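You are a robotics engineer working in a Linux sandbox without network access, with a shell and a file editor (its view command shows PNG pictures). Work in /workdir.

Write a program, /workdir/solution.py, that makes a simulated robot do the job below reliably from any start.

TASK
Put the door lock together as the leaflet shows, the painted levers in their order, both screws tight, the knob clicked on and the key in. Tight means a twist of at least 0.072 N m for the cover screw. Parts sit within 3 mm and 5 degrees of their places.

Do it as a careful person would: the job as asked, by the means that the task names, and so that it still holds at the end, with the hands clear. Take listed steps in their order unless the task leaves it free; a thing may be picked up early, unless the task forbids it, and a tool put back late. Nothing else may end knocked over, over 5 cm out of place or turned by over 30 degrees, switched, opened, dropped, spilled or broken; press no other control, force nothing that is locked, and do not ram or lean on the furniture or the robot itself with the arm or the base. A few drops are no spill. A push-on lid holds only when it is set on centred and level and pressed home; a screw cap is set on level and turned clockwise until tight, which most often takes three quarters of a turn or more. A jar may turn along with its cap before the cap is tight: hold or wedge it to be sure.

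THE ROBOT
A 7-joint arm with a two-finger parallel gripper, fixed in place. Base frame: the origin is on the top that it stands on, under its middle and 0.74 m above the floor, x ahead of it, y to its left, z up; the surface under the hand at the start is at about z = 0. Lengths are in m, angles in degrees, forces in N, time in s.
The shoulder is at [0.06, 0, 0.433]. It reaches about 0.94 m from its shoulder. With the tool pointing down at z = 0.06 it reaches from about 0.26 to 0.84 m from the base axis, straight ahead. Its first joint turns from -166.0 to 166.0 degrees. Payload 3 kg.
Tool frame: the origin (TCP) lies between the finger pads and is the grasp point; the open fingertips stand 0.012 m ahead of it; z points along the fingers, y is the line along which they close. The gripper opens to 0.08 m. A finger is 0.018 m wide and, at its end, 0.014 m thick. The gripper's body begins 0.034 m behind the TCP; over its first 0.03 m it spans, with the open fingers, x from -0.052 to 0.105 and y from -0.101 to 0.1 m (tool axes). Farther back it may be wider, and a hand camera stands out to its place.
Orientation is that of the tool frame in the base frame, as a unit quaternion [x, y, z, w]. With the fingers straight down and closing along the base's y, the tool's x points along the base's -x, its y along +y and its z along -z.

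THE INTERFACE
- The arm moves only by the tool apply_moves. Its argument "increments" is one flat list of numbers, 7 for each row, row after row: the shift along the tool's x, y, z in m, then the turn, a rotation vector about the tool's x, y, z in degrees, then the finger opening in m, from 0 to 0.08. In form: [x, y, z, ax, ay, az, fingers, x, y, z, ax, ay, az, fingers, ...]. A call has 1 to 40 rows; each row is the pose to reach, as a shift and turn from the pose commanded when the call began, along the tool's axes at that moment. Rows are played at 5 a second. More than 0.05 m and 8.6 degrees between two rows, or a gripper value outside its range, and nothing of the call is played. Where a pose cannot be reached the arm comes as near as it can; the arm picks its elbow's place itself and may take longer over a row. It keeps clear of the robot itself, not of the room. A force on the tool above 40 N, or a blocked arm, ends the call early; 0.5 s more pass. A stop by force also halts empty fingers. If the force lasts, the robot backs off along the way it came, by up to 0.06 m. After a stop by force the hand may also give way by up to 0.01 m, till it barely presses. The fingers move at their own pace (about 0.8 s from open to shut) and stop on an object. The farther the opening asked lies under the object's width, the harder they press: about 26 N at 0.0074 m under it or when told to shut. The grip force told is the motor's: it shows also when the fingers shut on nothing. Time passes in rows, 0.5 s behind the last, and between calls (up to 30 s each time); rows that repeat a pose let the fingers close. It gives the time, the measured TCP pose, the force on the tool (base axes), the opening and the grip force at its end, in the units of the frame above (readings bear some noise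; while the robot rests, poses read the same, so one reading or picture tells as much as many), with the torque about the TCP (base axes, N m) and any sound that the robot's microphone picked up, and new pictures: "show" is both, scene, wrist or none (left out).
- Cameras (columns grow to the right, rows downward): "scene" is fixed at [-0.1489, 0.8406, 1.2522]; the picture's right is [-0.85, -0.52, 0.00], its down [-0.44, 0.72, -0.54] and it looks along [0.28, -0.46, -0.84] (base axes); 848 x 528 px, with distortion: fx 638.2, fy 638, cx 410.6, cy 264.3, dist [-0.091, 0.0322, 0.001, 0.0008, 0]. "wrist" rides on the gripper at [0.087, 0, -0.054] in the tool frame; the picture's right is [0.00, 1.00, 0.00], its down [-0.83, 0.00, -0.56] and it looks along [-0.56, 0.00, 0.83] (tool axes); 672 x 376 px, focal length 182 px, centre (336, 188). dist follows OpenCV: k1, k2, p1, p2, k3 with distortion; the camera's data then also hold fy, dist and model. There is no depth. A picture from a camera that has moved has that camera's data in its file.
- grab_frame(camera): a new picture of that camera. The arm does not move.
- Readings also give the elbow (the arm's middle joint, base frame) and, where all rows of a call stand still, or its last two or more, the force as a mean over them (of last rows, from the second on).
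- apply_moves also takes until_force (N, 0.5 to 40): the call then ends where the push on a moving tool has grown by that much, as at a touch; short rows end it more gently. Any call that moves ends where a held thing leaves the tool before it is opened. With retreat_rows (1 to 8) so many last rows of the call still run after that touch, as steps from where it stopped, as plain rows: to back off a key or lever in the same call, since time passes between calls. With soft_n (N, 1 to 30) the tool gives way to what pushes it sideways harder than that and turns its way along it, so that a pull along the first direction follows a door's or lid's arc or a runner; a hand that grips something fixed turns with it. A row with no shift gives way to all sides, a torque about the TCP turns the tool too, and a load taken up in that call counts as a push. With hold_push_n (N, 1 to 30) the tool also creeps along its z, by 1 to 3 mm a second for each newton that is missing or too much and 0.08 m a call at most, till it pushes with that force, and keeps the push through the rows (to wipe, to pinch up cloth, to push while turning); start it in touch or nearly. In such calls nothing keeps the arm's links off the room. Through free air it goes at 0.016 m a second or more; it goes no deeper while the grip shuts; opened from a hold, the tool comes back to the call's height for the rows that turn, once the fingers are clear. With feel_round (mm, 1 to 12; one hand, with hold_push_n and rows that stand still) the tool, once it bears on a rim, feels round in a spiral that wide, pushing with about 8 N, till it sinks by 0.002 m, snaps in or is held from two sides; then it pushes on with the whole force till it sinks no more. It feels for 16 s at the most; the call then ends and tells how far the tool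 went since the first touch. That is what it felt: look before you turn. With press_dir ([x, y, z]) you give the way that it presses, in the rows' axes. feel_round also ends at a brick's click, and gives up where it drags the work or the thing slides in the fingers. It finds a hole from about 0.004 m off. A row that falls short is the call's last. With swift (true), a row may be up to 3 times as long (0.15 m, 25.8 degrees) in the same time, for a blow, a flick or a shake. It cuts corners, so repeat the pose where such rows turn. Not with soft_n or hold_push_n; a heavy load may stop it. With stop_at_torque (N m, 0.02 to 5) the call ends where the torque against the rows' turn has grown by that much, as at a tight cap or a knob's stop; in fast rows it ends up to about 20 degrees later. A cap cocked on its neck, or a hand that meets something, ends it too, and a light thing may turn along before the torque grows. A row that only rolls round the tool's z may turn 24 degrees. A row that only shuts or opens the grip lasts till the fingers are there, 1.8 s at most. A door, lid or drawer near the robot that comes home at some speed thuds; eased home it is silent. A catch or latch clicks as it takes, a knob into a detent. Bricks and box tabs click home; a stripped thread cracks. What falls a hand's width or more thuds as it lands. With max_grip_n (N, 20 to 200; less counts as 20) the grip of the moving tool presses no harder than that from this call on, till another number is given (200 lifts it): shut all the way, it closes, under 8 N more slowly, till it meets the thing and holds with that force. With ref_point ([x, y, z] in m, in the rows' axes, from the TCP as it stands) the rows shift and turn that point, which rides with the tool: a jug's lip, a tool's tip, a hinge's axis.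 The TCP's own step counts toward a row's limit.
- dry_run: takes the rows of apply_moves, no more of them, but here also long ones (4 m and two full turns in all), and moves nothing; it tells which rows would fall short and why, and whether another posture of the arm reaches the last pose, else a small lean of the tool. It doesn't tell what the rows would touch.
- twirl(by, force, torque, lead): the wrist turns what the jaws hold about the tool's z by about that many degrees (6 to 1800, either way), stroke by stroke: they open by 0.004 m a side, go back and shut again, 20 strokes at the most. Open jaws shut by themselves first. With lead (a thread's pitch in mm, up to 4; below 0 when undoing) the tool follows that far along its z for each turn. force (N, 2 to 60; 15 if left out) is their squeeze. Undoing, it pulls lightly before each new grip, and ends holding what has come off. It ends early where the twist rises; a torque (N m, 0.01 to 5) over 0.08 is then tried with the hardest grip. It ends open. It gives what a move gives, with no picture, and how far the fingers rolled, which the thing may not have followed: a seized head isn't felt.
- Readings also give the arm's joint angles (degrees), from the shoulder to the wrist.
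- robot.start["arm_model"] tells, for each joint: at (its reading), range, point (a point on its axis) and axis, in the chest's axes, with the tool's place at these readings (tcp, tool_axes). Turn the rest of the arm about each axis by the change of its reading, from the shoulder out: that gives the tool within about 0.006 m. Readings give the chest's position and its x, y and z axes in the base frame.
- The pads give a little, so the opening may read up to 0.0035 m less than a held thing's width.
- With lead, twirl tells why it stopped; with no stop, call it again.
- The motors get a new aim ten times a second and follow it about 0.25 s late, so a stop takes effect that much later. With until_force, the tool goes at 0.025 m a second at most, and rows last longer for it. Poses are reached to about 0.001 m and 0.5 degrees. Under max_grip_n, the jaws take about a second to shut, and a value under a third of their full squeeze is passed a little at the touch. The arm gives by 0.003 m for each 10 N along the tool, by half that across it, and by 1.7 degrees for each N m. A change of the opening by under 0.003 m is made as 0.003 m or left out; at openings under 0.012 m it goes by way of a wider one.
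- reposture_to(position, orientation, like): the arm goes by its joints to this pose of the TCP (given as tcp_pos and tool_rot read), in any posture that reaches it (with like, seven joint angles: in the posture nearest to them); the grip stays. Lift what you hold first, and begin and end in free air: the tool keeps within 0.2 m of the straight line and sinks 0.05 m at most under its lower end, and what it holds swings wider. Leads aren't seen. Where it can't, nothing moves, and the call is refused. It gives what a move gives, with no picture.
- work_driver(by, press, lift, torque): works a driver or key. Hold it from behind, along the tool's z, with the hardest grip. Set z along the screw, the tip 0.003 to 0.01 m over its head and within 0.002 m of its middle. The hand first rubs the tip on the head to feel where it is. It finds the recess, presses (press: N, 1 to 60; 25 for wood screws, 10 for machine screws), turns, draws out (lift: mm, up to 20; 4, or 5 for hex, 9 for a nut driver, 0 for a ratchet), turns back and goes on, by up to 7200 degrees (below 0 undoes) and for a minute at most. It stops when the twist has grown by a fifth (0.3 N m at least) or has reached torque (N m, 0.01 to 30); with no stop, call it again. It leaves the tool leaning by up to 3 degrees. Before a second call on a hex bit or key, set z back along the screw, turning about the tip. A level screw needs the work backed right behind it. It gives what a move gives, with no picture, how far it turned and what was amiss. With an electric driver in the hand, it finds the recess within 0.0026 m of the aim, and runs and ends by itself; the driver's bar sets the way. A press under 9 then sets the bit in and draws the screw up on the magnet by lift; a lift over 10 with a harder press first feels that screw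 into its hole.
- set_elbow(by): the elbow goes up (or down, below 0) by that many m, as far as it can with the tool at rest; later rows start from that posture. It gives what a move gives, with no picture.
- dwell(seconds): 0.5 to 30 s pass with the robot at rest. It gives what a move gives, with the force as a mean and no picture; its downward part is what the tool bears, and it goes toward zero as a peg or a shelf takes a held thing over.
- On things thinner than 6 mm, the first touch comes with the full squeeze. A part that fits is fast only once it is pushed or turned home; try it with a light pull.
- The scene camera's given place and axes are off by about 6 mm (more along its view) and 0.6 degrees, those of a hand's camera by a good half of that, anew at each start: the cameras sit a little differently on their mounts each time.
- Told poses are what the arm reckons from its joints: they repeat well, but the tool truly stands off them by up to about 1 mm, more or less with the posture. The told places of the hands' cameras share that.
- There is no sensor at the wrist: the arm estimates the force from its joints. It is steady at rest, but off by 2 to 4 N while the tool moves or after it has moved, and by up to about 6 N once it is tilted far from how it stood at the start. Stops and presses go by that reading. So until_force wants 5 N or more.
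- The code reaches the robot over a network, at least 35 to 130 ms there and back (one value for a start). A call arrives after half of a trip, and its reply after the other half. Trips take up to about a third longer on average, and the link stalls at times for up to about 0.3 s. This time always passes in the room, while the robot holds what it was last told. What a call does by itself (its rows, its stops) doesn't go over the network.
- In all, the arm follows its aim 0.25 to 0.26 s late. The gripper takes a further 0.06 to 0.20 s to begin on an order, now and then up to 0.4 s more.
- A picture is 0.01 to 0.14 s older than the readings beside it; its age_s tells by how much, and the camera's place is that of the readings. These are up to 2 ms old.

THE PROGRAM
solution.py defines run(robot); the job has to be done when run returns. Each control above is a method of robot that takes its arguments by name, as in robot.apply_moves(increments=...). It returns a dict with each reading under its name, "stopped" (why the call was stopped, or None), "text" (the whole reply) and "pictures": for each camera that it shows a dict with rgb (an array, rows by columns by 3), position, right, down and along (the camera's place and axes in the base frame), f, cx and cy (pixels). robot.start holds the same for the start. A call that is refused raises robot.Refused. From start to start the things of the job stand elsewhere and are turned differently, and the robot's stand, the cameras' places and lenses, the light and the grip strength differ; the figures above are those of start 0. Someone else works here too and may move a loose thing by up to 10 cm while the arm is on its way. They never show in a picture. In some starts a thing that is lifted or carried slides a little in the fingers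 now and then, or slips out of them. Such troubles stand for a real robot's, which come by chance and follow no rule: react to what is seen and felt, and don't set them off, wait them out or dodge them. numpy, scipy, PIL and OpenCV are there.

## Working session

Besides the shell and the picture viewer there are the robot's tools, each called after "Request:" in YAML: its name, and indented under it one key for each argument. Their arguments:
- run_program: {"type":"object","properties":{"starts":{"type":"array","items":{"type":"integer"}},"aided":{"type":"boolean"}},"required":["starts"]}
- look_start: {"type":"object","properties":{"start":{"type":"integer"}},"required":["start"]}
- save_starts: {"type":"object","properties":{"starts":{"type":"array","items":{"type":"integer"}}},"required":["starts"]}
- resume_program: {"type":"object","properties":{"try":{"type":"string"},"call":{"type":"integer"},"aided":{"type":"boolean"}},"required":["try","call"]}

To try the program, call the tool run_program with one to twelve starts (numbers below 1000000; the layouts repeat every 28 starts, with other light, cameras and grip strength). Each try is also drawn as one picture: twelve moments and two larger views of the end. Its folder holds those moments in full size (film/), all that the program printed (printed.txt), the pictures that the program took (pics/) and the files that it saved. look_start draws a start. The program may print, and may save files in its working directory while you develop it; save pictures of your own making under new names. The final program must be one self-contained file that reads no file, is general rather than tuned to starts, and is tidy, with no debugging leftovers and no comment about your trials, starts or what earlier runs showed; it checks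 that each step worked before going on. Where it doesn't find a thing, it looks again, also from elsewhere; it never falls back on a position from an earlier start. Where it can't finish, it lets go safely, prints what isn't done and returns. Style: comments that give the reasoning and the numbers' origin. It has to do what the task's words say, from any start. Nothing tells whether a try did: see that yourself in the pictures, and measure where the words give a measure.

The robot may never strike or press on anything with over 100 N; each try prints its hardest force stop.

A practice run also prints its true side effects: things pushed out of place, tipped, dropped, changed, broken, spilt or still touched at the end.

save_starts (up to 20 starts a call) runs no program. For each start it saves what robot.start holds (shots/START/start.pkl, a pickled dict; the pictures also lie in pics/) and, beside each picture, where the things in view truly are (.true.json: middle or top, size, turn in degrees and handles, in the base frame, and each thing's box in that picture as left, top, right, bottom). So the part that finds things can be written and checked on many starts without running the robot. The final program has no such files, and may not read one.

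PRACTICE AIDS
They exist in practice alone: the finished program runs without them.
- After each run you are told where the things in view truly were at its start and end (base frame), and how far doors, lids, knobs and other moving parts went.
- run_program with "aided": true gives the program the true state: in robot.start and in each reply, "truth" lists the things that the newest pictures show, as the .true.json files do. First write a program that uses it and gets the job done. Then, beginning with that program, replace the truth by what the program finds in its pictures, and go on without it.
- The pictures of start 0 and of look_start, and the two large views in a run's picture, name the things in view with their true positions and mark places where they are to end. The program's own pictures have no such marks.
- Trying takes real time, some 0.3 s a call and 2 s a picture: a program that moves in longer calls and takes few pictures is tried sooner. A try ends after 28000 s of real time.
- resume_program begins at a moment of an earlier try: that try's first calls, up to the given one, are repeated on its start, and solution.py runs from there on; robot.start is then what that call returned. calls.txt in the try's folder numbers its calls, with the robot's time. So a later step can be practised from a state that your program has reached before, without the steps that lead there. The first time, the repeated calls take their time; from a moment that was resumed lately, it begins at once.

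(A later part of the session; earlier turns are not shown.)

```bash
cd /workdir; cat src/h_bench.py src/i_steps.py
```

```text
# ----------------------------------------------------------------------------
# What is known of the bench, and looking it over
# ----------------------------------------------------------------------------

FIXTURES = ['case', 'leaflet', 'drivers', 'rack', 'pin block']
PARTS = [name for name, thing in THINGS.items() if thing.loose]
SCREWS = ['first screw', 'second screw']

# Merits (see Search.judge): a thing in plain view, one that may be a look-alike, one that is half covered.
SURE, FAIR, POOR = 0.9, 0.76, 0.6


def spread_over(area, spacing=0.025):
    """Points all over an area, at the height of a lying part."""
    points = carry(area.T, grid(*(np.arange(-h, h + MM, spacing) for h in area.half[:2]), [0]))
    return points[gap(points[:, None], 0, [area]) < MM] * [1, 1, 0] + 18 * MM * Z


class Bench:
    def __init__(self, arm):
        self.arm, self.rng, self.poses = arm, arm.rng, {'stand': np.eye(4)}
        self.unknown_height, self.evidence, self.merits, self.guesses, self.fitted = 265, [], {}, {}, []

    def others(self, *left_out):
        return [(THINGS[name], T) for name, T in self.poses.items() if name not in left_out]

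    def frame(self):
        """The bench's own axes, from the foot of the leaflet: x along the bench, y toward the wall."""
        return pose(self.poses['leaflet'][:3, 3], rot(2, yaw_of(self.poses['case'])))

    def blocks(self, *left_out):
        """The bench, the wall, the leaflet with its easel, and the other known things as obstacles."""
        room = [slab(0)]
        if 'leaflet' in self.poses:
            room += [block(self.frame(), (-3000, 220, 0), (3000, 600, 2000)),
                     block(self.poses['leaflet'], (-213, 0, -100), (213, 310, 2)),
                     block(self.poses['leaflet'] @ pose(R=LEAFLET_LEAN.T), (-213, 0, 0), (213, 300, 20))]
        if 'drivers' in self.poses:
            # The electric driver's direction bar sticks out 20 mm at its side.
            room.append(block(self.poses['drivers'], (30, -42, 70), (56, 42, 120)))
        return room + [b for thing, T in self.others('stand', 'leaflet', *left_out) for b in thing.blocks(T)]

    def air_blocks(self):
        """Obstacles for the ways between tasks: these also pass over anything that has been overlooked or moved."""
        return self.blocks() + [slab(self.unknown_height)]

    def vantages(self, points, distance, blocks):
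        """Free tool poses that look at some of the points, and how well each shows each point (0 to 1)."""
        rng, count = self.rng, 1500
        R = rot(2, rng.uniform(0, 360, count)) @ FINGERS_DOWN @ rot(1, rng.choice([0, 0, 0, 15, 30], count))
        rays = np.c_[rng.normal(0, 0.4, count), rng.uniform(-0.85, 0.2, count), np.ones(count)]
        rays = carry(self.arm.mount, rays * distance * rng.triangular(0.7, 0.8, 1.7, (count, 1)))
        tools, hand = pose(rng.choice(points, count) - np.einsum('nij,nj->ni', R, rays), R), self.arm.outline()
        tools = tools[gap(carry(tools, hand[:, :3]), hand[:, 3], blocks + STAND) > 28 * MM]
        cameras = tools @ self.arm.mount
        x, y, z = np.moveaxis(carry(inv(cameras), points), -1, 0)
        rays = unit(cameras[:, None, :3, 3] - points).astype(np.float32)
        # The picture spans 1.85 by 1.03 focal lengths each way, and the fingers begin 0.29 below its middle.
        framed = (np.abs(x) < 1.6 * z) & (y > -0.93 * z) & (y < 0.27 * z) & (rays[..., 2] > 0.55)
        slanting = np.clip(2.7 - 2 * rays[..., 2], 0, 1)
        return tools, rays, framed * slanting * (distance / np.maximum(z, distance)) ** 3

    def look_over(self, points, distance, times, left_out=(), apart=30):
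        """Pictures that show each point from about that distance and from so many sides, so many degrees apart."""
        arm, screens = self.arm, self.blocks(*left_out) + STAND
        blocks = self.air_blocks()
        tools, rays, worth = self.vantages(points, distance, blocks)
        wanted, checked, views, enough = np.full(len(points), float(times)), np.zeros(len(tools), bool), [], 0.3
        for _ in range(min(2 * len(tools), 900)):
            way = inv(arm.T) @ tools
            gain = worth @ np.sqrt(wanted / times)
            best = (gain / (1 + length(way[:, :3, 3]) + length(turn_of(way)) / 300) * (gain > enough)).argmax()
            if gain[best] <= enough:
                break
            if not checked[best]:
                checked[best], framed = True, np.flatnonzero(worth[best])
                worth[best, framed] *= ~shadowed(spot(tools[best], arm.mount[:3, 3]), points[framed], screens)
                continue
            seen, posture = worth[best].copy(), arm.posture_for([tools[best]], blocks)
            worth[best] = 0
            if posture is None:
                continue
            try:
                arm.travel(posture[0], blocks)
            except NoWay:
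                continue
            views.append(arm.look())
            enough, wanted = max(enough, 0.06 * gain[best]), np.maximum(wanted - (seen > 0.5 * seen.max()), 0)
            worth *= 1 - (seen > 0.5 * seen.max()) * np.clip(1 - length(rays - rays[best]) / np.radians(apart), 0, 1)
        return views

    def ring_of_views(self):
        """Pictures from high above, all round the robot; the fingers stand differently in each, for calibrating."""
        arm, views = self.arm, []
        arm.line(at(z=max(0, 340 - arm.aim[2, 3] / MM)) @ arm.aim)
        for i, azimuth in enumerate(np.arange(-75, 76, 25) * (-1 if arm.aim[1, 3] > 0 else 1)):
            radius, pitch = ((470, 10), (380, 20))[i % 2]
            T = at(yaw=azimuth) @ at(radius, 0, 340) @ pose(R=FINGERS_DOWN @ rot(1, pitch))
            arm.travel(arm.posture_for([T], [])[0], [slab(self.unknown_height)])
            arm.play([arm.aim] * 5, (20 + 10 * i) * MM)
            views.append(arm.look())
        return views

    def weigh(self, views):
        """From now on, go by these pictures."""
        self.evidence = [Evidence(view, self.wood) for view in views]
        for name, T in self.poses.items():
            self.note(name, T)

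    def note(self, name, T):
        self.poses[name] = self.guesses[name] = T
        for picture in self.evidence:
            picture.explain(name, T, self.others(name))

    def forget(self, name):
        self.poses.pop(name, None)
        for picture in self.evidence:
            picture.forget(name)

    def seek(self, name, least, area=None, sites=0):
        """Weigh the last guess at a thing's pose against what a search turns up; keep the best if it has that merit."""
        self.forget(name)
        search, thing = Search(self, name), THINGS[name]
        areas = [] if area is None else search.sites(area, sites) if sites else [area]
        guesses = [T for part in areas for T in search.run(part)[:2 if sites else 4]]
        results = [search.judge(T) for T in guesses + [self.guesses.get(name)] if T is not None]
        if not results:
            return False
        if guesses and name in PARTS:
            T = max(results, key=first)[1]
            results += [search.judge(T @ pose(thing.middle, rot(axis, 180)) @ pose(-thing.middle)) for axis in range(3)]
        self.merits[name], T = max(results, key=first)
        self.guesses[name] = thing.levelled(thing.upright_twin(T))
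        if self.merits[name] > least:
            self.note(name, self.guesses[name])
        return name in self.poses

    def find_fixtures(self):
        """Other jobs stand farther along the bench, so all is sought round the case once that is found."""
        for least in (SURE, FAIR, FAIR, POOR):
            for name in FIXTURES:
                area = around(self.middle('case'), 550) if 'case' in self.poses else around(SHOULDER, 950)
                if name not in self.poses:
                    self.seek(name, least, area)
        return all(name in self.poses for name in FIXTURES)

    def find_parts(self, area):
        """Large parts and clear cases first: each takes its edges out of the search for the rest."""
        for names in ([name for name in PARTS if name not in SCREWS], SCREWS):
            for least, sites in ((SURE, 0), (FAIR, 5), (POOR, 3)):
                for name in names:
                    if name in ('key', 'spindle') and name not in self.poses:
                        self.seek(name, FAIR, around(self.middle('pin block'), 100))
                    if name not in self.poses:
                        self.seek(name, least, area, sites)

    def review(self, names):
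        """Check known things against the pictures, where two of them show the thing well."""
        for name in names:
            thing, T = THINGS[name], self.poses[name]
            if (Search(self, name).view_weights(carry(T, thing.swatches(T, 12))) > 0).mean(1).sum() > 1.5:
                self.seek(name, FAIR) or self.seek(name, 0.45, self.surroundings(name, 25))

    def survey(self, area):
        self.weigh(self.look_over(spread_over(area), 0.24, 3))
        self.review([name for name in FIXTURES[1:] + self.loose() if gap(self.middle(name)[None], 0, [area]) < 0])
        self.find_parts(area)

    def inspect(self, name):
        """Look closely at the place where a part is thought to be, and at its neighbours. Tells whether it is there."""
        thing, T = THINGS[name], self.guesses[name]
        near = [other for other in self.loose() if other != name
                and length(self.middle(other) - self.middle(name)) < thing.radius + THINGS[other].radius + 0.02]
        points = carry(T, thing.swatches(T, 8)) + 2 * MM * Z
        self.weigh(self.look_over(points, 0.15 + 0.4 * thing.radius, 3, PARTS + ['pin block'], 55))
        wider = self.surroundings(name, 50)
        self.seek(name, POOR, self.surroundings(name, 25))
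        trace('inspect', name, len(self.evidence), self.merits[name], self.guesses[name])
        self.review(near)
        for other in PARTS:
            if other not in self.poses:
                self.seek(other, FAIR, wider)
        return name in self.poses

    def locate(self, name):
        """Find a part as it lies now: where it was last seen, else round that place, else on the whole bench."""
        areas = [self.workplace(300), self.workplace(450)]
        if name in self.guesses:
            areas.insert(0, self.surroundings(name, 130))
            if self.inspect(name):
                return
        for area in areas:
            self.survey(area)
            if name in self.guesses and self.inspect(name):
                return
        raise NotFound(f'the {name} was not found')

    def loose(self):
        return [name for name in PARTS if name in self.poses and name not in self.fitted]

    def surroundings(self, name, margin):
        return around(self.middle(name), THINGS[name].radius / MM + margin)

    def middle(self, name):
        return spot(self.guesses[name], THINGS[name].middle)

    def workplace(self, margin):
        """The stretch of the bench that the fixtures stand on, and so many mm more to either side."""
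        along = [spot(inv(self.frame()), self.poses[name][:3, 3])[0] / MM for name in FIXTURES if name in self.poses]
        return block(self.frame(), (min(along) - margin, -560, -100), (max(along) + margin, 100, 400))
# ----------------------------------------------------------------------------
# The leaflet's steps (mm). A pinch is a point between two opposite faces, the
# direction across them, their distance, and how far under the point the
# fingertips reach; its cost ranks it among the others.
# ----------------------------------------------------------------------------

Pinch = namedtuple('Pinch', 'point across width depth cost')

# seat: the part's pose in the case's frame. hover: the height over it at which the part still clears all.
# drop: the height from which it may be let go where the fingers do not fit in any deeper.
# facing: the side of the part that the hand camera should see. aside: where, from its seat, it is let go.
Step = namedtuple('Step', 'seat hover drop pinches facing aside', defaults=[np.zeros(3), at()])

ANY_WAY = rot(2, np.arange(0, 180, 15)) @ Y


def pinches(points, directions, width, depths, cost=0):
    """Every combination; later points and depths are worse."""
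    return [Pinch(np.array(point) * MM, across, width * MM, depth * MM, cost + 2 * i + 6 * k)
            for i, point in enumerate(points) for across in directions for k, depth in enumerate(depths)]


def lever_step(number, name):
    """The levers lie 2.55 mm apart on the pivot's collar; they are held across the belly, near their centre."""
    low, high = THINGS[name].low[1] / MM, THINGS[name].high[1] / MM
    height = 29.4 + 2.55 * number
    return Step(at(*PIVOT, height), RIM + 4 - height, 3,
                pinches([(x, (low + high) / 2, 1.2) for x in (38, 35, 42, 50, 58)], [Y], high - low, [3.2, 1.1]), -X)


LEVERS = [colour + ' lever' for colour in ('red', 'blue', 'yellow', 'green', 'orange')]
SCREW_PINCHES = pinches([(0, 0, 13.5)], ANY_WAY, 8.6, [3, 1.5]) + pinches([(0, 0, 8)], [Z], 16, [1.5], 10)
STEPS = {
    'follower': Step(at(*SPINDLE_AXIS, FLOOR), 7, 0, pinches([(0, 0, 12.5)], ANY_WAY, 20, [4])
                     + pinches([(0, 0, 20.5)], ANY_WAY, 13.6, [3], 10), Y),
    'deadbolt': Step(at(32, -14, FLOOR), 24, 9, pinches([(44.5, 0, 11)], [X], 35.3, [5, 2])
                     + pinches([(34, 0, 11), (42, 0, 11)], [Y], 29.6, [5, 2])
                     + pinches([(16, 0, 1.6), (-20, 0, 1.6), (-50, 0, 1.6)], [Y], 19.6, [1.5], 30)),
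    **{name: lever_step(number, name) for number, name in enumerate(LEVERS)},
    'snib': Step(at(32, 64.5, FLOOR), 24, 9, pinches([(0, 10.5, 13), (0, 7.3, 13)], [X], 28, [5, 2])
                 + pinches([(0, 0, 10)], [Y], 24.6, [4, 2])),
    # A finger just fails to fit between the spring and the wall; 3 mm farther in, the spring rolls into its groove.
    'spring': Step(at(-23, 42.2, 31.6), 24, 18, pinches([(x, 0, 0) for x in (0, 8, -8, 14, -14)], [Y], 13.2, [3.5, 2])
                   + pinches([(0, 0, 0)], [X], 35, [3.5], 15), aside=at(y=-3)),
    'latch bolt': Step(at(47, 40.3, FLOOR), 24, 9, pinches([(2.8, 2, 9), (-10, 2, 9), (-25, 2, 9)], [Y], 8, [4, 2])
                       + pinches([(22, -2, 12)], [Y], 20, [4, 2], 10)),
    'cover': Step(at(0, 0, RIM), 6, 0, pinches([(-29, -27, 7.5)], [Y], 12, [4])
                  + pinches([(-37.65, -27, 7.5)], [X], 39.1, [4], 25)),
    # Unscrewed, a screw stands on the start of its thread, 4.5 mm short of home.
    **{name: Step(at(*post, 40.5), 11, 2, SCREW_PINCHES) for name, post in zip(SCREWS, POSTS)},
    'keep': Step(at(100.8, 0, FLOOR), 25, 9, pinches([(0, y, 21) for y in (0, 20, -20, 45, -45)], [X], 30.8, [4, 2])),
    'key': Step(at(*KEY_AXIS, FLOOR), 33, 0, pinches([(0, 0, 57)], [X], 4.4, [7, 3])
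                + pinches([(0, 0, 59.7)], [Y], 26, [6, 2], 15), -Y),
    'spindle': Step(at(*SPINDLE_AXIS, FLOOR), 27, 0, pinches([(0, 0, 46)], [X, Y], 8, [8, 3.5])
                    + pinches([(0, 0, 10)], [X, Y], 8, [3.5], 6)),
    'rose': Step(at(*SPINDLE_AXIS, 48), 37, 3, pinches([(0, 0, 4.5)], ANY_WAY, 40, [3])),
    'knob': Step(at(*SPINDLE_AXIS, 58), 27, 0, pinches([(0, 0, 35)], [Y], 33, [8, 4])
                 + pinches([(0, 0, 35)], rot(2, [-12, 12]) @ Y, 34.5, [8, 4], 12)
                 + pinches([(0, 0, 36)], [X], 54, [8, 4], 15) + pinches([(0, 0, 14)], ANY_WAY, 22, [5], 25)),
}
```

```bash
cd /workdir; cat src/j_plans.py
```

```text
# ----------------------------------------------------------------------------
# Planning how to take a part up and set it down
# ----------------------------------------------------------------------------

# path: the tool's poses from the part out to free air. posture: the arm's at the path's far end.
Taking = namedtuple('Taking', 'cost path posture width opening in_the_way')
Place = namedtuple('Place', 'cost T drop in_lock')
Setting = namedtuple('Setting', 'cost place drop posture')


def hand_room(tools, opening, blocks, half_width=9):
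    """The least distance from the fingers, or 2 mm short of that from the hand's body, to the blocks."""
    skin = finger_skin(round(opening, 4), half_width)
    return np.minimum(gap(carry(tools, skin[:, :3]), skin[:, 3], blocks, 3 * MM),
                      gap(carry(tools, PALM_SPHERES[:, :3]), PALM_SPHERES[:, 3], blocks, 5 * MM) - 2 * MM)


def leaning(R, pitch, depth):
    """The tool pitched about its y, and set so that the fingertips' lower corners are a depth past the origin."""
    inset = depth / (np.cos(np.radians(pitch)) + abs(np.sin(np.radians(pitch))))
    return pose(R=R @ rot(1, pitch)) @ pose([np.sign(pitch) * (9 * MM - inset), 0, inset - FINGERTIP])


def grasps(name, T):
    """(cost, tool pose, width) for each pinch, either way round and at several pitches."""
    step = STEPS[name]
    downs = [-T[:3, 2]] * int(tilt_of(T) < 50) + [-Z] * int(tilt_of(T) > 8)
    for pinch, side, down in product(step.pinches, (1, -1), downs):
        y = side * T[:3, :3] @ pinch.across
        if abs(y[2]) < 0.6:
            x = unit(np.cross(y, down))
            for pitch in (0, 15, -15, -25, 30, 38, 45, 60):
                tool = pose(spot(T, pinch.point)) @ leaning(np.c_[x, y, np.cross(x, y)], pitch, pinch.depth)
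                # A thin part is held by the corners of the pads alone if the hand leans.
                lean = (180 - tilt_of(inv(T) @ tool)) * (1.5 if name in LEVERS + ['cover'] else 0.4)
                yield pinch.cost + lean - 4 * tool[:3, 0] @ T[:3, :3] @ step.facing, tool, pinch.width


def cheapest(plans, count):
    """The best of the first few plans, which come roughly in order of cost."""
    return min(islice(filter(None, plans), count), key=first, default=None)


class Planner:
    """Plans for one part, among the other things as they lie now."""

    def __init__(self, bench, name):
        self.bench, self.arm, self.name, self.thing = bench, bench.arm, name, THINGS[name]
        self.T, self.blocks = bench.guesses[name], bench.blocks(name) + STAND
        self.outline = self.thing.samples[0][:150]
        movable = [other for other in bench.loose() if other not in (name, 'key', 'spindle')]
        self.neighbours = {other: THINGS[other].blocks(bench.poses[other]) for other in movable}
        self.fixed = bench.blocks(name, *movable) + STAND

        # Is something tall near enough to be in the way of the hand's body, and which way leads away from it?
        self.middle, ways = bench.middle(name), rot(2, np.arange(0, 360, 10)) @ X
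        self.tall, over = [b for b in self.fixed if b.bounds[5] > 0.09], self.middle * [1, 1, 0] + 0.085 * Z
        self.cramped = gap(over[None], 0, self.tall, 1) < 0.14 or length((over - SHOULDER)[:2]) > 0.73
        self.out = ways[sum(gap((over + far * ways)[:, None], 0, self.tall, 1) for far in (0.03, 0.06, 0.1)).argmax()]

    def next_move(self, failures, clearing):
        """The plan that gets the part farthest: into the lock, else to a free place, else dragged into the open.

        Gives the plan and the places that it is meant for.
        """
        aims = [self.free_places(clearing or self.cramped)]
        aims = aims if clearing else [self.seats()] + aims
        best, best_cost = (None, None), np.inf
        for shifting, (detour, places) in product((False, True), enumerate(aims)):
            plan = best_cost > 45 * detour + 30 * shifting + 10 and self.taking(places, failures, shifting)
            if plan and plan.cost + 45 * detour < best_cost:
                best, best_cost = (plan, places), plan.cost + 45 * detour
        plan = best_cost > 60 and self.cramped and self.dragging(failures)
        return (plan, None) if plan and plan.cost + (50 if self.thing.radius > 0.04 else 120) < best_cost else best

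    def lying_on(self):
        """The parts that lifting this one would lift too."""
        found, heights = [], np.array([2, 3.5, 5, 7, 9, 12, 15, 20])
        for other, blocks in self.neighbours.items():
            thing, T = THINGS[other], self.bench.poses[other]
            rising = gap(carry(raised(self.T, heights), self.thing.inner[:200]), 0, blocks, MM)
            sinking = gap(carry(raised(T, -heights), thing.inner[:200]), 0, self.thing.blocks(self.T), MM)
            if min(rising.min(), sinking.min()) < -0.9 * MM:
                found.append(other)
        return sorted(found, key=lambda other: -self.bench.middle(other)[2])

    def seats(self):
        step = STEPS[self.name]
        return [Place(0, T, step.drop, True) for T in self.bench.poses['case'] @ step.seat @ step.aside @ self.thing.twins]

    def free_places(self, any_way_up):
        """Places on the bare bench within easy reach.

        A part that lies on its side may be let go leaning by 18 degrees; it falls the rest of the way.
        """
        bench, thing = self.bench, self.thing
        points = spread_over(bench.workplace(180), 0.02)
        room = gap(points[:, None], 0, self.blocks[1:], 0.2) - thing.radius
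        depth, reach = carry(inv(bench.frame()), points)[:, 1], length((points - SHOULDER)[:, :2])
        cost = (20 * length(points - self.middle) + 300 * np.maximum(0.08 - room, 0)
                + 200 * np.maximum(np.abs(reach - 0.52) - 0.13, 0) + 500 * np.maximum(-0.46 - depth, 0))
        cost[(room < 0.02) | (depth < thing.radius - 0.54) | (np.abs(reach - 0.52) > 0.23)] = np.inf
        stances = [(0, UPRIGHT)]
        if tilt_of(self.T) > 50:
            stances.append((10, turn(18 * unit(np.cross(self.T[2, :3], Z)))))
            stances += [(40, self.T[:3, :3])] if any_way_up else []
        places = []
        for _ in range(3):
            best = cost.argmin()
            for (extra, R), yaw in product(stances, range(0, 360, 45) if np.isfinite(cost[best]) else []):
                T = pose(points[best], rot(2, yaw) @ R) @ pose(-thing.middle)
                places.append(Place(0.3 * cost[best] + extra, raised(T, -thing.foot(T) / MM), 6, False))
            cost[length(points - points[best]) < 0.1] = np.inf
        return places

    def setting(self, grip, width, places):
        """How to bring the part to one of the places; grip is the tool's pose in the part's frame."""

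        def plan(place):
            tool, drops = place.T @ grip, np.arange(0, place.drop + 0.1, 0.5)
            top = max(88 - self.thing.foot(place.T) / MM, STEPS[self.name].hover + 25)
            if hand_room(raised(tool, np.linspace(place.drop, top, 6)), width + 2 * MM, self.blocks).min() < -0.2 * MM:
                return None
            drop = drops[(hand_room(raised(tool, drops), width + 2 * MM, self.blocks) >= -0.2 * MM).argmax()]
            posture = self.arm.posture_for(raised(tool, np.linspace(drop, top, 3)), self.blocks)
            return posture and Setting(place.cost + 1.5 * drop + 0.04 * posture[1], place, drop, posture[0])

        turning = length(turn_of(inv(self.arm.T) @ [place.T for place in places] @ grip)) if places else []
        options = [(place.cost + angle / 100, place.T @ grip, place) for place, angle in zip(places, turning)]
        return cheapest((plan(place) for _, _, place in self.ranked(options, [], self.blocks)), 8)

    def clear_path(self, path, opening, blocks):
        """Whether the hand gets through with the part. What the part touches now is its support."""
        tools = along(path, 12 * MM)
        if hand_room(tools, opening, blocks, 10).min() < 0:
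            return False
        points = carry(tools @ inv(path[0]) @ self.T, self.outline)
        apart = [b for b in nearby(blocks, points.reshape(-1, 3), 0) if gap(points[0], 0, [b]) > 0]
        return gap(points + 2 * MM * Z, 0, apart).min() > -MM and gap(points, 0, STAND[:1]).min() > 4 * MM

    def to_free_air(self, tool):
        return raised(tool, max(112 - tool[2, 3] / MM, 15))

    def taking(self, places, failures, shifting):
        """A grasp that also suits one of the places. With shifting, other parts may be in its way."""
        blocks, out = nearby(self.fixed if shifting else self.blocks, self.middle[None], 0.4), self.out
        tight = blocks + self.thing.blocks(self.T)

        def plan(cost, tool, width):
            if hand_room(tool, width + 1.5 * MM, tight, 9.7) < 0:
                return None
            spare = next((s for s in (14, 9, 5) if hand_room(tool, width + (s + 1.5) * MM, tight, 9.7) >= 0), None)
            if spare is None:
                return None
            opening, up = width + spare * MM, unit(Z - tool[:3, 1] * tool[2, 1])
            for detour, way in enumerate((40 * up, -70 * tool[:3, 2], 70 * out + 12 * Z, 150 * out + 20 * Z)):
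                path = [tool, pose(way * MM) @ tool, self.to_free_air(pose(way * MM) @ tool)]
                if abs(way @ tool[:3, 1]) > 3:
                    # The fingers have to be off the part before the hand goes sideways.
                    path = [tool, *(pose(14 * MM * up) @ np.array(path))]
                if self.clear_path(path, opening, blocks):
                    posture = self.arm.posture_for(along(path, 0.04), self.fixed)
                    setting = posture and self.setting(inv(self.T) @ tool, width, places)
                    if not setting:
                        return None
                    others = [other for other, own in self.neighbours.items() if shifting and not (
                        self.clear_path(path, opening + 1.5 * MM, own) and hand_room(tool, width, own) > 0)]
                    cost += (14 - spare) ** 2 / 6 + 5 * detour + 0.04 * posture[1] + setting.cost + 30 * len(others)
                    return Taking(cost, path, posture[0], width, opening, others)
            return None

        return cheapest((plan(*grasp) for grasp in self.ranked(grasps(self.name, self.T), failures, tight)), 6)

    def ranked(self, options, failures, blocks):
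        """The options (cost, tool pose, ...) that leave room for the hand's body; those like earlier failures last."""
        options = list(options)
        tools = np.array([option[1] for option in options]).reshape(-1, 4, 4)
        room = gap(carry(tools, PALM_SPHERES[:, :3]), PALM_SPHERES[:, 3], blocks, 5 * MM)
        extra = 15 - gap(carry(tools, PALM_SPHERES[:, :3]), PALM_SPHERES[:, 3], STAND, 15 * MM) / MM
        for failure in failures:
            way = inv(failure) @ tools
            extra += 40 * (length(way[:, :3, 3]) < 15 * MM) * np.maximum(1 - length(turn_of(way)) / 40, 0)
        return sorted(((option[0] + more, *option[1:]) for option, more, free in zip(options, extra, room > 2 * MM)
                       if free), key=first)

    def slides(self):
        """(cost, shift, parts in the way) of the level shifts after which the part is easiest to grasp."""
        shifts = np.array([rot(2, angle) @ X * far * MM for angle in range(0, 360, 10) for far in range(0, 261, 20)])
        tools = pose(shifts)[:, None] @ [tool for _, tool, _ in sorted(grasps(self.name, self.T), key=first)[:2]]
        # Here the plate counts as a wall, so that it also matters how far the hand would reach into it.
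        walls = self.tall + [block(STAND[0].T, *np.outer([-1, 1], STAND[0].half / MM + 500 * Z))]
        room = gap(carry(tools, PALM_SPHERES[:, :3]), PALM_SPHERES[:, 3], walls, 15 * MM).max(1)
        reach = length((tools[:, 0, :3, 3] - SHOULDER)[:, :2])
        costs = (15 * MM - room + np.maximum(reach - 0.73, 0) + np.maximum(0.24 - reach, 0) + 0.1 * length(shifts)) / MM
        points = carry(raised(self.T, 2), self.outline)
        costs[carry(inv(self.bench.frame()) @ pose(shifts), points)[..., 1].min(1) < -0.56] = np.inf

        def met(blocks, margin):
            now = gap(points, 0, blocks)
            hit = gap(points + shifts[:, None], 0, blocks) < min(margin, now - 0.5 * MM)
            return np.maximum.accumulate(hit.reshape(36, -1), 1).ravel()

        costs[met(self.fixed[1:], 6 * MM) | (costs > costs[0] - 8)] = np.inf
        hits = {other: met(blocks, 22 * MM if self.name in LEVERS else 4 * MM) for other, blocks in self.neighbours.items()}
        costs = 0.5 * costs + 12 * sum(hits.values())
        return [(costs[i], shifts[i], [other for other in hits if hits[other][i]])
                for i in np.argsort(costs)[:25] if np.isfinite(costs[i])]

    def dragging(self, failures):
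        """A way to press the shut fingertips on a part that the hand cannot get round, and draw it into the open."""
        thing, fixed, slides = self.thing, nearby(self.fixed, self.middle[None], 0.5), self.slides()
        points = carry(self.T, thing.top(SIDES[(SIDES @ self.T[2, :3]).argmax()], self.bench.rng))

        def plan(cost, tool):
            if hand_room(raised(tool, 1), 0, self.blocks + thing.blocks(self.T)) < 0:
                return None
            # The hand comes in along its fingers, and leaves the same way.
            back = -(20 + 60 * abs(tool[2, 0])) * MM * tool[:3, 2]
            for extra, shift, others in slides:
                path = [pose(way) @ tool for way in (shift + back, shift, np.zeros(3), back)]
                path = [self.to_free_air(path[0]), *path, self.to_free_air(path[-1])]
                posture = (hand_room(along(path, 12 * MM), 0, fixed).min() >= 0
                           and self.arm.posture_for(along(path, 0.04), self.fixed))
                if posture:
                    # Pulled from ahead of its centre, the part follows straight; from elsewhere it swings round.
                    lever = (spot(tool, FINGERTIP * Z) - spot(self.T, thing.centre)) * [1, 1, 0]
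                    swing = (length(lever) - lever @ unit(shift)) / MM
                    return Taking(cost + extra + 0.2 * swing + 0.04 * posture[1], path, posture[0], 0, 0, others)
            return None

        options = ((0.15 * length(point - spot(self.T, thing.centre)) / MM + 0.15 * abs(pitch),
                    pose(point) @ leaning(rot(2, yaw) @ FINGERS_DOWN, pitch, 0))
                   for point in points for yaw in range(0, 360, 20) for pitch in (0, -20, 30, 42))
        return cheapest((plan(*option) for option in self.ranked(options, failures, fixed)[:600]
                         if len(postures(option[1]))), 12)
```

```bash
cd /workdir; cat src/k_hand.py src/l_job.py; cat dev/sv.py
```

```text
# ----------------------------------------------------------------------------
# Handling one part: taking, carrying, fitting, dragging
# ----------------------------------------------------------------------------

# The parts have 0.3 to 0.7 mm of play. One that does not go in is tried again so far off (mm along
# the tool's x and y); mostly along x, which the slanting camera tells worst.
PECKS = ((0, 0), (0.8, 0), (-0.8, 0), (0, 0.8), (0, -0.8), (1.6, 0), (-1.6, 0))

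# These go into a hole, or over a pin, of something fixed, so the arm can feel for it.
FELT_IN = ('follower', 'key', 'spindle', 'rose', 'knob')


class Hand:
    def __init__(self, bench):
        self.bench, self.arm = bench, bench.arm
        self.name, self.hold, self.width, self.plainness = None, None, 0, 0
        self.way_out, self.failures = [], []

    def enter(self, posture, path, opening=None):
        """Go to the outer end of a path, if the controller will follow it in from there."""
        self.arm.travel(posture, self.bench.air_blocks())
        if opening is not None:
            self.arm.set_fingers(opening)
        if not self.arm.can_follow(path[::-1]):
            raise NoWay('the arm would come too near its own body')

    def leave(self):
        """Back out to free air, the first stretch slowly."""
        way, self.way_out = self.way_out, []
        for number, T in enumerate(way):
            self.arm.line(T, 0.03 if number else 8 * MM)
            if self.arm.stopped and not self.holding():
                self.arm.line(T)

    def holding(self):
        """The opening reads up to 3.5 mm under a held part's width. A lost part is next sought under the hand."""
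        if self.name and self.arm.width < max(self.width - 5 * MM, 1.2 * MM):
            T = self.arm.T @ self.hold
            self.bench.guesses[self.name] = raised(T, 10 - THINGS[self.name].foot(T) / MM)
            self.name, self.arm.load = None, np.zeros((0, 4))
        return self.name is not None

    def check_hold(self):
        if not self.holding():
            raise Setback('the part slipped out of the fingers')

    def set_hold(self, T):
        self.hold = inv(self.arm.T) @ T
        self.arm.load = np.c_[carry(self.hold, THINGS[self.name].samples[0][:60]), np.full(60, 2 * MM)]

    def take(self, name, plan):
        arm, bench, thing = self.arm, self.bench, THINGS[name]
        T, others = bench.poses[name], bench.others(name)
        grip = inv(T) @ plan.path[0]
        doubted = any(length((failure - plan.path[0])[:3, 3]) < 15 * MM for failure in self.failures)
        self.failures.append(plan.path[0])
        self.enter(plan.posture, plan.path, plan.opening)
        self.way_out = plan.path[1:]
        for corner in plan.path[-2:0:-1]:
            arm.move(corner)

        # A last look from this posture takes out the arm's own error, and shows if the part has been moved meanwhile.
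        view = arm.look()
        T, found = fit(thing, T, [view], [1.5, 1.5, 0.2, 0.1, 0.1, 0.01 if thing.spins == 2 else 2], None, others, 3)
        trace('standoff', name, found, T)
        if found < 0.22 and not doubted:
            raise Setback(f'the {name} is no longer where it was')

        # Where the fingertips have to go right down to what the part lies on, they feel for it.
        tool = T @ grip
        deeper = 2 * (hand_room(raised(tool, -0.8), plan.opening, bench.blocks(name)) < 0)
        arm.feel(between(tool, arm.aim, [0.15])[0], 8, 4 * MM) or arm.feel(raised(tool, -deeper))
        trace('down', name, six(inv(tool) @ arm.T), deeper, bool(arm.stopped))
        if length((arm.T - tool)[:3, 3]) > 2.8 * MM:
            raise Setback(f'the fingers met something beside the {name}')
        arm.play([arm.aim] * 6, 0, max_grip_n=60)
        view = arm.look()
        trace('shut', name, arm.width / MM, plan.width / MM, arm.reply['grip_force'])
        if not max(plan.width - 4.5 * MM, 1.5 * MM) < arm.width < plan.width + 2.5 * MM:
            arm.set_fingers(plan.opening)
            raise Setback(f'the fingers did not shut on the {name}')

        # The pads have centred and squared the part; its height is still that of its support.
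        T = pose(view.tool[:3, 1] * (inv(tool) @ view.tool)[1, 3]) @ T
        T, self.plainness = fit(thing, T, [view], [1.5, 1.5, 0.1, 0.5, 0.5, 0.01 if thing.spins == 2 else 3], None, others, 3)
        trace('held', name, self.plainness, T)
        self.name, self.width = name, max(arm.width, plan.width - MM)
        self.set_hold(T)
        bench.forget(name)
        self.failures.pop()
        self.way_out = [pose((corner - plan.path[0])[:3, 3]) @ arm.aim for corner in plan.path[1:]]
        self.leave()
        self.check_hold()

    def watch(self):
        """Look at the part in the fingers, where it may have slid; gives the picture."""
        view = self.arm.look()
        self.check_hold()
        thing, frame = THINGS[self.name], view.tool @ pose(8 * MM * Z)
        T = view.tool @ self.hold
        twist = 0.01 if thing.spins == 2 else 1
        found = fit(thing, T, [view], [0.5, 0.3, 0.1, 0.2, 0.4, twist], frame, reach=2.5)[::-1]
        first_found = found[0]  # trace
        if found[0] < 0.85 * self.plainness:
            slides = grid(np.arange(-9, 10, 1.5), [0], np.arange(-3, 14, 1.5), [0], np.arange(-8, 9, 4), [0])
            shown, guesses = view.edge_points(thing, T)[::2], frame @ nudge(slides) @ inv(frame) @ T
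            merits = [Match(view, thing, guess, shown, 2).weights.sum() for guess in guesses]
            slid = max((fit(thing, guess, [view], [1, 0.3, 1, 0.5, 3, twist], frame, reach=3)[::-1]
                        for guess in guesses[np.argsort(merits)[-10:]]), key=first)
            found = slid if slid[0] > found[0] + 0.12 else found
        trace('watch', self.name, first_found, found[0], six(inv(frame) @ found[1] @ inv(T) @ frame), found[1])
        self.set_hold(found[1])
        return view

    def let_go(self, T):
        """Open by 3 mm, which is all the room there is in the case, and note the part as lying at T."""
        name, arm = self.name, self.arm
        arm.set_fingers(self.width + 3.5 * MM)
        self.name, arm.load = None, np.zeros((0, 4))
        self.bench.note(name, T)

    def come_over(self, setting, height):
        """Carry the part to so many mm over a place."""
        tool = setting.place.T @ inv(self.hold)
        try:
            self.enter(setting.posture, [raised(tool, setting.drop), tool_pose(setting.posture)])
            self.way_out = [self.arm.aim]
            self.arm.move(raised(tool, height))
        except NoWay:
            self.arm.refused.append(setting.posture)
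            raise
        finally:
            self.check_hold()

    def lay_down(self, setting):
        arm, place = self.arm, setting.place.T
        self.come_over(setting, 25)
        self.watch()
        arm.feel(raised(place @ inv(self.hold), -3), step=2.5 * MM)
        self.check_hold()
        self.let_go(arm.T @ self.hold)
        arm.set_fingers(self.width + 12 * MM)
        self.leave()

    def sight(self, case):
        """Where the case is, as seen in the same picture as the held part."""
        view = self.watch()
        others = self.bench.others('case') + [(THINGS[self.name], view.tool @ self.hold)]
        case, found = fit(THINGS['case'], case, [view], [1, 1, 0.7, 0.02, 0.02, 0.3], None, others, 3)
        trace('sight', found, six(inv(self.bench.poses['case']) @ case))
        return case

    def insert(self, setting):
        """Lower the part into its seat and let go. Gives the case's pose as seen from there."""
        arm, bench, name = self.arm, self.bench, self.name
        thing, step, case = THINGS[name], STEPS[name], bench.poses['case']
        seat = inv(case) @ setting.place.T
        if name in SCREWS:
            # Halfway between the hole in the cover and that in the post.
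            hole = spot(inv(case) @ bench.poses['cover'] @ inv(STEPS['cover'].seat), seat[:3, 3])
            seat = pose((hole - seat[:3, 3]) * [0.5, 0.5, 0]) @ seat

        def height():
            """How far the part's highest-standing corner is from home."""
            return (carry(arm.T @ self.hold, thing.corners) - carry(case @ seat, thing.corners))[:, 2].max() / MM

        self.come_over(setting, step.hover + 16)
        case = self.sight(case)
        for peck in PECKS:
            drops = np.arange(0, step.drop + 1.1, 0.5)
            free = hand_room(raised(case @ seat @ inv(self.hold), drops), self.width, bench.blocks() + STAND) > -0.5 * MM
            if not free.any():
                raise Setback(f'the {name} has slid too far in the fingers')
            drop = max(drops[free.argmax()], 0)
            arm.move(raised(case @ seat @ inv(self.hold), step.hover), 5 * MM)
            case = self.sight(case)
            goal = pose(rot(2, yaw_of(arm.T)) @ [*peck, 0] * MM) @ case @ seat @ inv(self.hold)
            arm.move(raised(goal, step.hover), still=1)
            arm.feel(raised(goal, drop - 1.5))
            self.check_hold()
            trace('peck', name, peck, drop, height(), bool(arm.stopped), arm.T @ self.hold)
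            if name in FELT_IN and (height() > drop + 1.8 or name == 'knob'):
                arm.press([arm.aim] * 5, 24 if name == 'knob' else 8, feel_round=3)
                self.snapped = 'heard: snap' in arm.reply['text']
                arm.line(raised(goal, (arm.T - goal)[2, 3] / MM), MM)
                arm.feel(raised(goal, drop - 1.5))
                trace('felt', name, height(), self.snapped, arm.T @ self.hold)
            self.watch()
            if height() < (step.drop if peck == PECKS[-1] else max(drop, setting.drop)) + 1.8:
                self.way_out = [raised(arm.T, 35), raised(arm.T, max(112 - arm.T[2, 3] / MM, 60))]
                self.let_go(case @ seat @ inv(step.aside))
                return case
            arm.move(raised(arm.T, max(step.hover - (arm.T - goal)[2, 3] / MM, 0)), 5 * MM)
        raise Setback(f'the {name} would not go into its seat')

    def drag(self, name, plan):
        arm, bench = self.arm, self.bench
        above_end, behind_end, end, start, behind_start, above_start = plan.path
        self.failures.append(start)
        self.enter(plan.posture, plan.path, 0)
        self.way_out = [behind_start, above_start]
        arm.move(behind_start)
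        arm.feel(start @ pose(-4 * MM * Z), 8, 4 * MM) or arm.feel(raised(start, -4))
        trace('touch', name, six(inv(start) @ arm.T), bool(arm.stopped))
        if length((arm.T - start)[:3, 3]) > 4.5 * MM:
            raise Setback(f'the fingers met something on their way to the {name}')
        shift = end @ inv(start)
        arm.press([arm.aim] * 3 + list(along([arm.aim, shift @ arm.aim], 8 * MM)), 8)
        trace('dragged', name, six(inv(end) @ arm.T), arm.stopped, shift @ bench.poses[name])
        bench.note(name, pose((arm.T - start)[:3, 3] * [1, 1, 0]) @ bench.poses[name])
        self.way_out = [pose((corner - end)[:3, 3]) @ arm.T for corner in (behind_end, above_end)]
        self.leave()
# ----------------------------------------------------------------------------
# The job
# ----------------------------------------------------------------------------

class Job:
    def __init__(self, robot):
        self.arm = Arm(robot)
        self.bench = Bench(self.arm)
        self.hand = Hand(self.bench)
        self.tight = []

    def get_bearings(self):
        """Find the tall things from high above, calibrate the camera on the case, then look for the parts."""
        arm, bench = self.arm, self.bench
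        views = bench.ring_of_views()
        arm.mount = mount_from_pads(views)
        for view in views:
            view.remount(arm.mount)
        bench.wood = bench_hue(views)
        for _ in range(3):
            bench.weigh(views)
            if bench.find_fixtures():
                break
            known = 'case' in bench.poses and 'leaflet' in bench.poses
            views += bench.look_over(spread_over(bench.workplace(300), 0.06), 0.5, 2) if known else bench.ring_of_views()
        else:
            raise NotFound('the case and the things that stand round it were not all found')
        bench.unknown_height = 80
        rim = carry(bench.poses['case'], grid([-80, 0, 100], [-60, 0, 60], [RIM + 1]) * MM)
        arm.mount, case = calibrate(bench.look_over(rim, 0.22, 6, ['case']), arm.mount, bench.poses['case'])
        bench.note('case', THINGS['case'].levelled(case))
        bench.survey(bench.workplace(300))
        bench.unknown_height = 60
        trace('survey', six(case), {n[:6]: round(float(m), 2) for n, m in bench.merits.items()})

    def misfit(self, name, case):
        """How far a part is from its seat, as a share of what is allowed: 2 mm and 3.5 degrees.

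        The task allows 3 mm and 5 degrees. The cover has to be within 1 mm for the screws to pass.
        """
        thing = THINGS[name]
        offsets = inv(case @ STEPS[name].seat @ thing.twins) @ thing.upright_twin(self.bench.poses[name])
        if name == 'cover':
            holes = level(POSTS, 0) * MM
            return length((carry(offsets[0], holes) - holes) * [1, 1, 0.5]).max() / MM
        angle = tilt_of(offsets[0]) if thing.spins == 2 else length(turn_of(offsets)).min()
        return max(length(spot(offsets[0], thing.middle) - thing.middle) / (2 * MM), angle / 3.5)

    def check_seat(self, name, case):
        """On the way out, look from two places whether the part sits."""
        arm, bench, hand = self.arm, self.bench, self.hand
        arm.move(hand.way_out.pop(0), 8 * MM)
        views = [arm.look()]
        hand.leave()
        sidesteps = pose(rot(2, yaw_of(arm.T) + np.array([180, 130, 230, 90, 270])) @ X * 0.06) @ arm.aim
        for T in sidesteps[hand_room(sidesteps, arm.opening, bench.blocks() + STAND) > 2.9 * MM][:1]:
            arm.line(T)
        views.append(arm.look())
        twist = 0.01 if THINGS[name].spins == 2 else 3
        T, found = fit(THINGS[name], bench.poses[name], views, [1.5, 1.5, 0.5, 0.5, 0.5, twist], None, bench.others(name))
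        bench.note(name, bench.poses['case'] @ inv(case) @ T)
        trace('check', name, found, self.misfit(name, bench.poses['case']), six(inv(case @ STEPS[name].seat) @ T), T)
        return found > 0.25 and self.misfit(name, bench.poses['case']) < 1

    def advance(self, name, waiting=()):
        """One move toward having a part in the lock, or out of the way of those waiting. Tells whether it is in."""
        bench, hand = self.bench, self.hand
        bench.locate(name)
        if not waiting and self.misfit(name, bench.poses['case']) < 1.25:
            return True
        planner = Planner(bench, name)
        blockers = [other for other in planner.lying_on() if other not in waiting]
        if not blockers:
            plan, places = planner.next_move(hand.failures, bool(waiting))
            if plan is None:
                raise Setback(f'the hand cannot get at the {name}')
            trace('plan', name, plan.cost, plan.width / MM, plan.opening / MM, plan.in_the_way, places and places[0].in_lock, six(inv(planner.T) @ plan.path[0] @ pose(R=FINGERS_DOWN)))
            blockers = [other for other in plan.in_the_way if other not in waiting]
        if blockers:
            return self.advance(blockers[0], (*waiting, name))
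        if places is None:
            hand.drag(name, plan)
            return False
        hand.take(name, plan)
        hand.watch()
        setting = planner.setting(inv(hand.hold), hand.width, places)
        if setting is None:
            raise Setback(f'the {name} sits badly in the fingers')
        if not setting.place.in_lock:
            hand.lay_down(setting)
            return False
        return self.check_seat(name, hand.insert(setting))

    def free_hand(self):
        """After a setback: back out, and lay down on the bench whatever is still held."""
        hand = self.hand
        for _ in range(3):
            try:
                hand.leave()
                if not hand.holding():
                    self.arm.line(raised(self.arm.aim, max(112 - self.arm.T[2, 3] / MM, 0)))
                    return
                self.bench.guesses[hand.name] = self.arm.T @ hand.hold
                planner = Planner(self.bench, hand.name)
                setting = planner.setting(inv(hand.hold), hand.width, planner.free_places(True))
                if setting:
                    hand.lay_down(setting)
            except Setback as setback:
                print(f'While freeing the hand: {setback}.')
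        if hand.holding():
            hand.way_out = [self.arm.aim]
            self.arm.feel(raised(self.arm.aim, -self.arm.aim[2, 3] / MM), step=4 * MM)
            hand.let_go(self.arm.T @ hand.hold)
            hand.leave()

    def persist(self, action, name, tries):
        """Repeat an action until it reports success."""
        setbacks = 0
        for _ in range(3 * tries):
            try:
                if action(name):
                    return
            except Setback as setback:
                print(f'{name}: {setback}.')
                self.free_hand()
                setbacks += 3 if isinstance(setback, NotFound) else 1
                if setbacks >= tries:
                    break
        raise Setback(f'no way on with the {name}')

    def tighten(self, name):
        """Turn a screw in by its head, to 0.1 N m (0.072 is asked). Its pitch is 0.8 mm."""
        arm, bench, hand = self.arm, self.bench, self.hand
        grip = at(z=12.5) @ pose(FINGERTIP * Z, FINGERS_DOWN)
        planner = Planner(bench, name)
        setting = planner.setting(grip, 20 * MM, planner.seats())
        if setting is None:
            raise Setback(f'the hand cannot get at the {name}')
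        tool = setting.place.T @ grip
        hand.enter(setting.posture, [tool, tool_pose(setting.posture)], 20 * MM)
        hand.way_out = [arm.aim]
        arm.move(raised(tool, 20))
        view = arm.look()
        case, _ = fit(THINGS['case'], bench.poses['case'], [view], [1, 1, 0.7, 0.02, 0.02, 0.3], None, bench.others('case'), 3)
        arm.feel(case @ inv(bench.poses['case']) @ tool, step=3 * MM)
        start = arm.T[2, 3]
        for _ in range(3):
            arm.note(arm.robot.twirl(by=1080, force=25, torque=0.1, lead=0.8))
            trace('twirl', name, arm.stopped, arm.reply.get('fingers rolled'), (start - arm.T[2, 3]) / MM)
            if arm.stopped:
                break
        tight = 'torque asked' in str(arm.stopped)
        arm.aim, arm.opening = arm.T, 20 * MM
        hand.way_out = [raised(arm.T, 20), raised(arm.T, 60)]
        hand.leave()
        if not tight:
            raise Setback(f'the {name} did not come tight')
        bench.note(name, raised(setting.place.T, -4.5))
        return True

    def assemble(self):
        self.get_bearings()
        for name in STEPS:
            self.hand.failures = []
            self.persist(self.advance, name, 5)
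            self.bench.fitted.append(name)
            trace('FITTED', name)
            # The cover would turn along with a single screw, so both go in before either is tightened.
            for screw in SCREWS if name == SCREWS[-1] else ():
                self.persist(self.tighten, screw, 2)
                self.tight.append(screw)


def run(robot):
    job = Job(robot)
    try:
        job.assemble()
    except (Setback, robot.Refused) as setback:
        job.free_hand()
        left = [f'fit the {name}' for name in STEPS if name not in job.bench.fitted]
        left += [f'tighten the {name}' for name in SCREWS if name not in job.tight]
        print(f'Stopped: {setback}. Not done: {", ".join(left)}.')
    else:
        print('The lock is put together.')
from ld import *
_p=print; exec(open('/workdir/dev/exp_lib.py').read()); print=_p; trace=lambda *a:None; Arm.look=_look
class FakeArm(Arm):
    def __init__(s,m): s.mount=m; s.rng=np.random.default_rng(0); s.q=np.array([0,0,0,130,0,50,-40.]); s.T=tool_pose(s.q); s.refused=[]
def load(s):
    L=pickle.load(open(sorted(glob.glob(f'/workdir/runs/01[57]_start{s}/log.pkl'))[-1],'rb'))
    b=Bench(FakeArm(L['mount'])); b.poses.update(L['poses']); b.guesses.update(b.poses)
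    V={k:[View(l['tool'],L['mount'],l['picture'],l['opening']) for l in L[k]] for k in ('ring','case','survey')}
    b.wood=bench_hue(V['ring']); return b,V,L['truth']
STARTS=(3,4,5,7,8,9,18,20,21)
```

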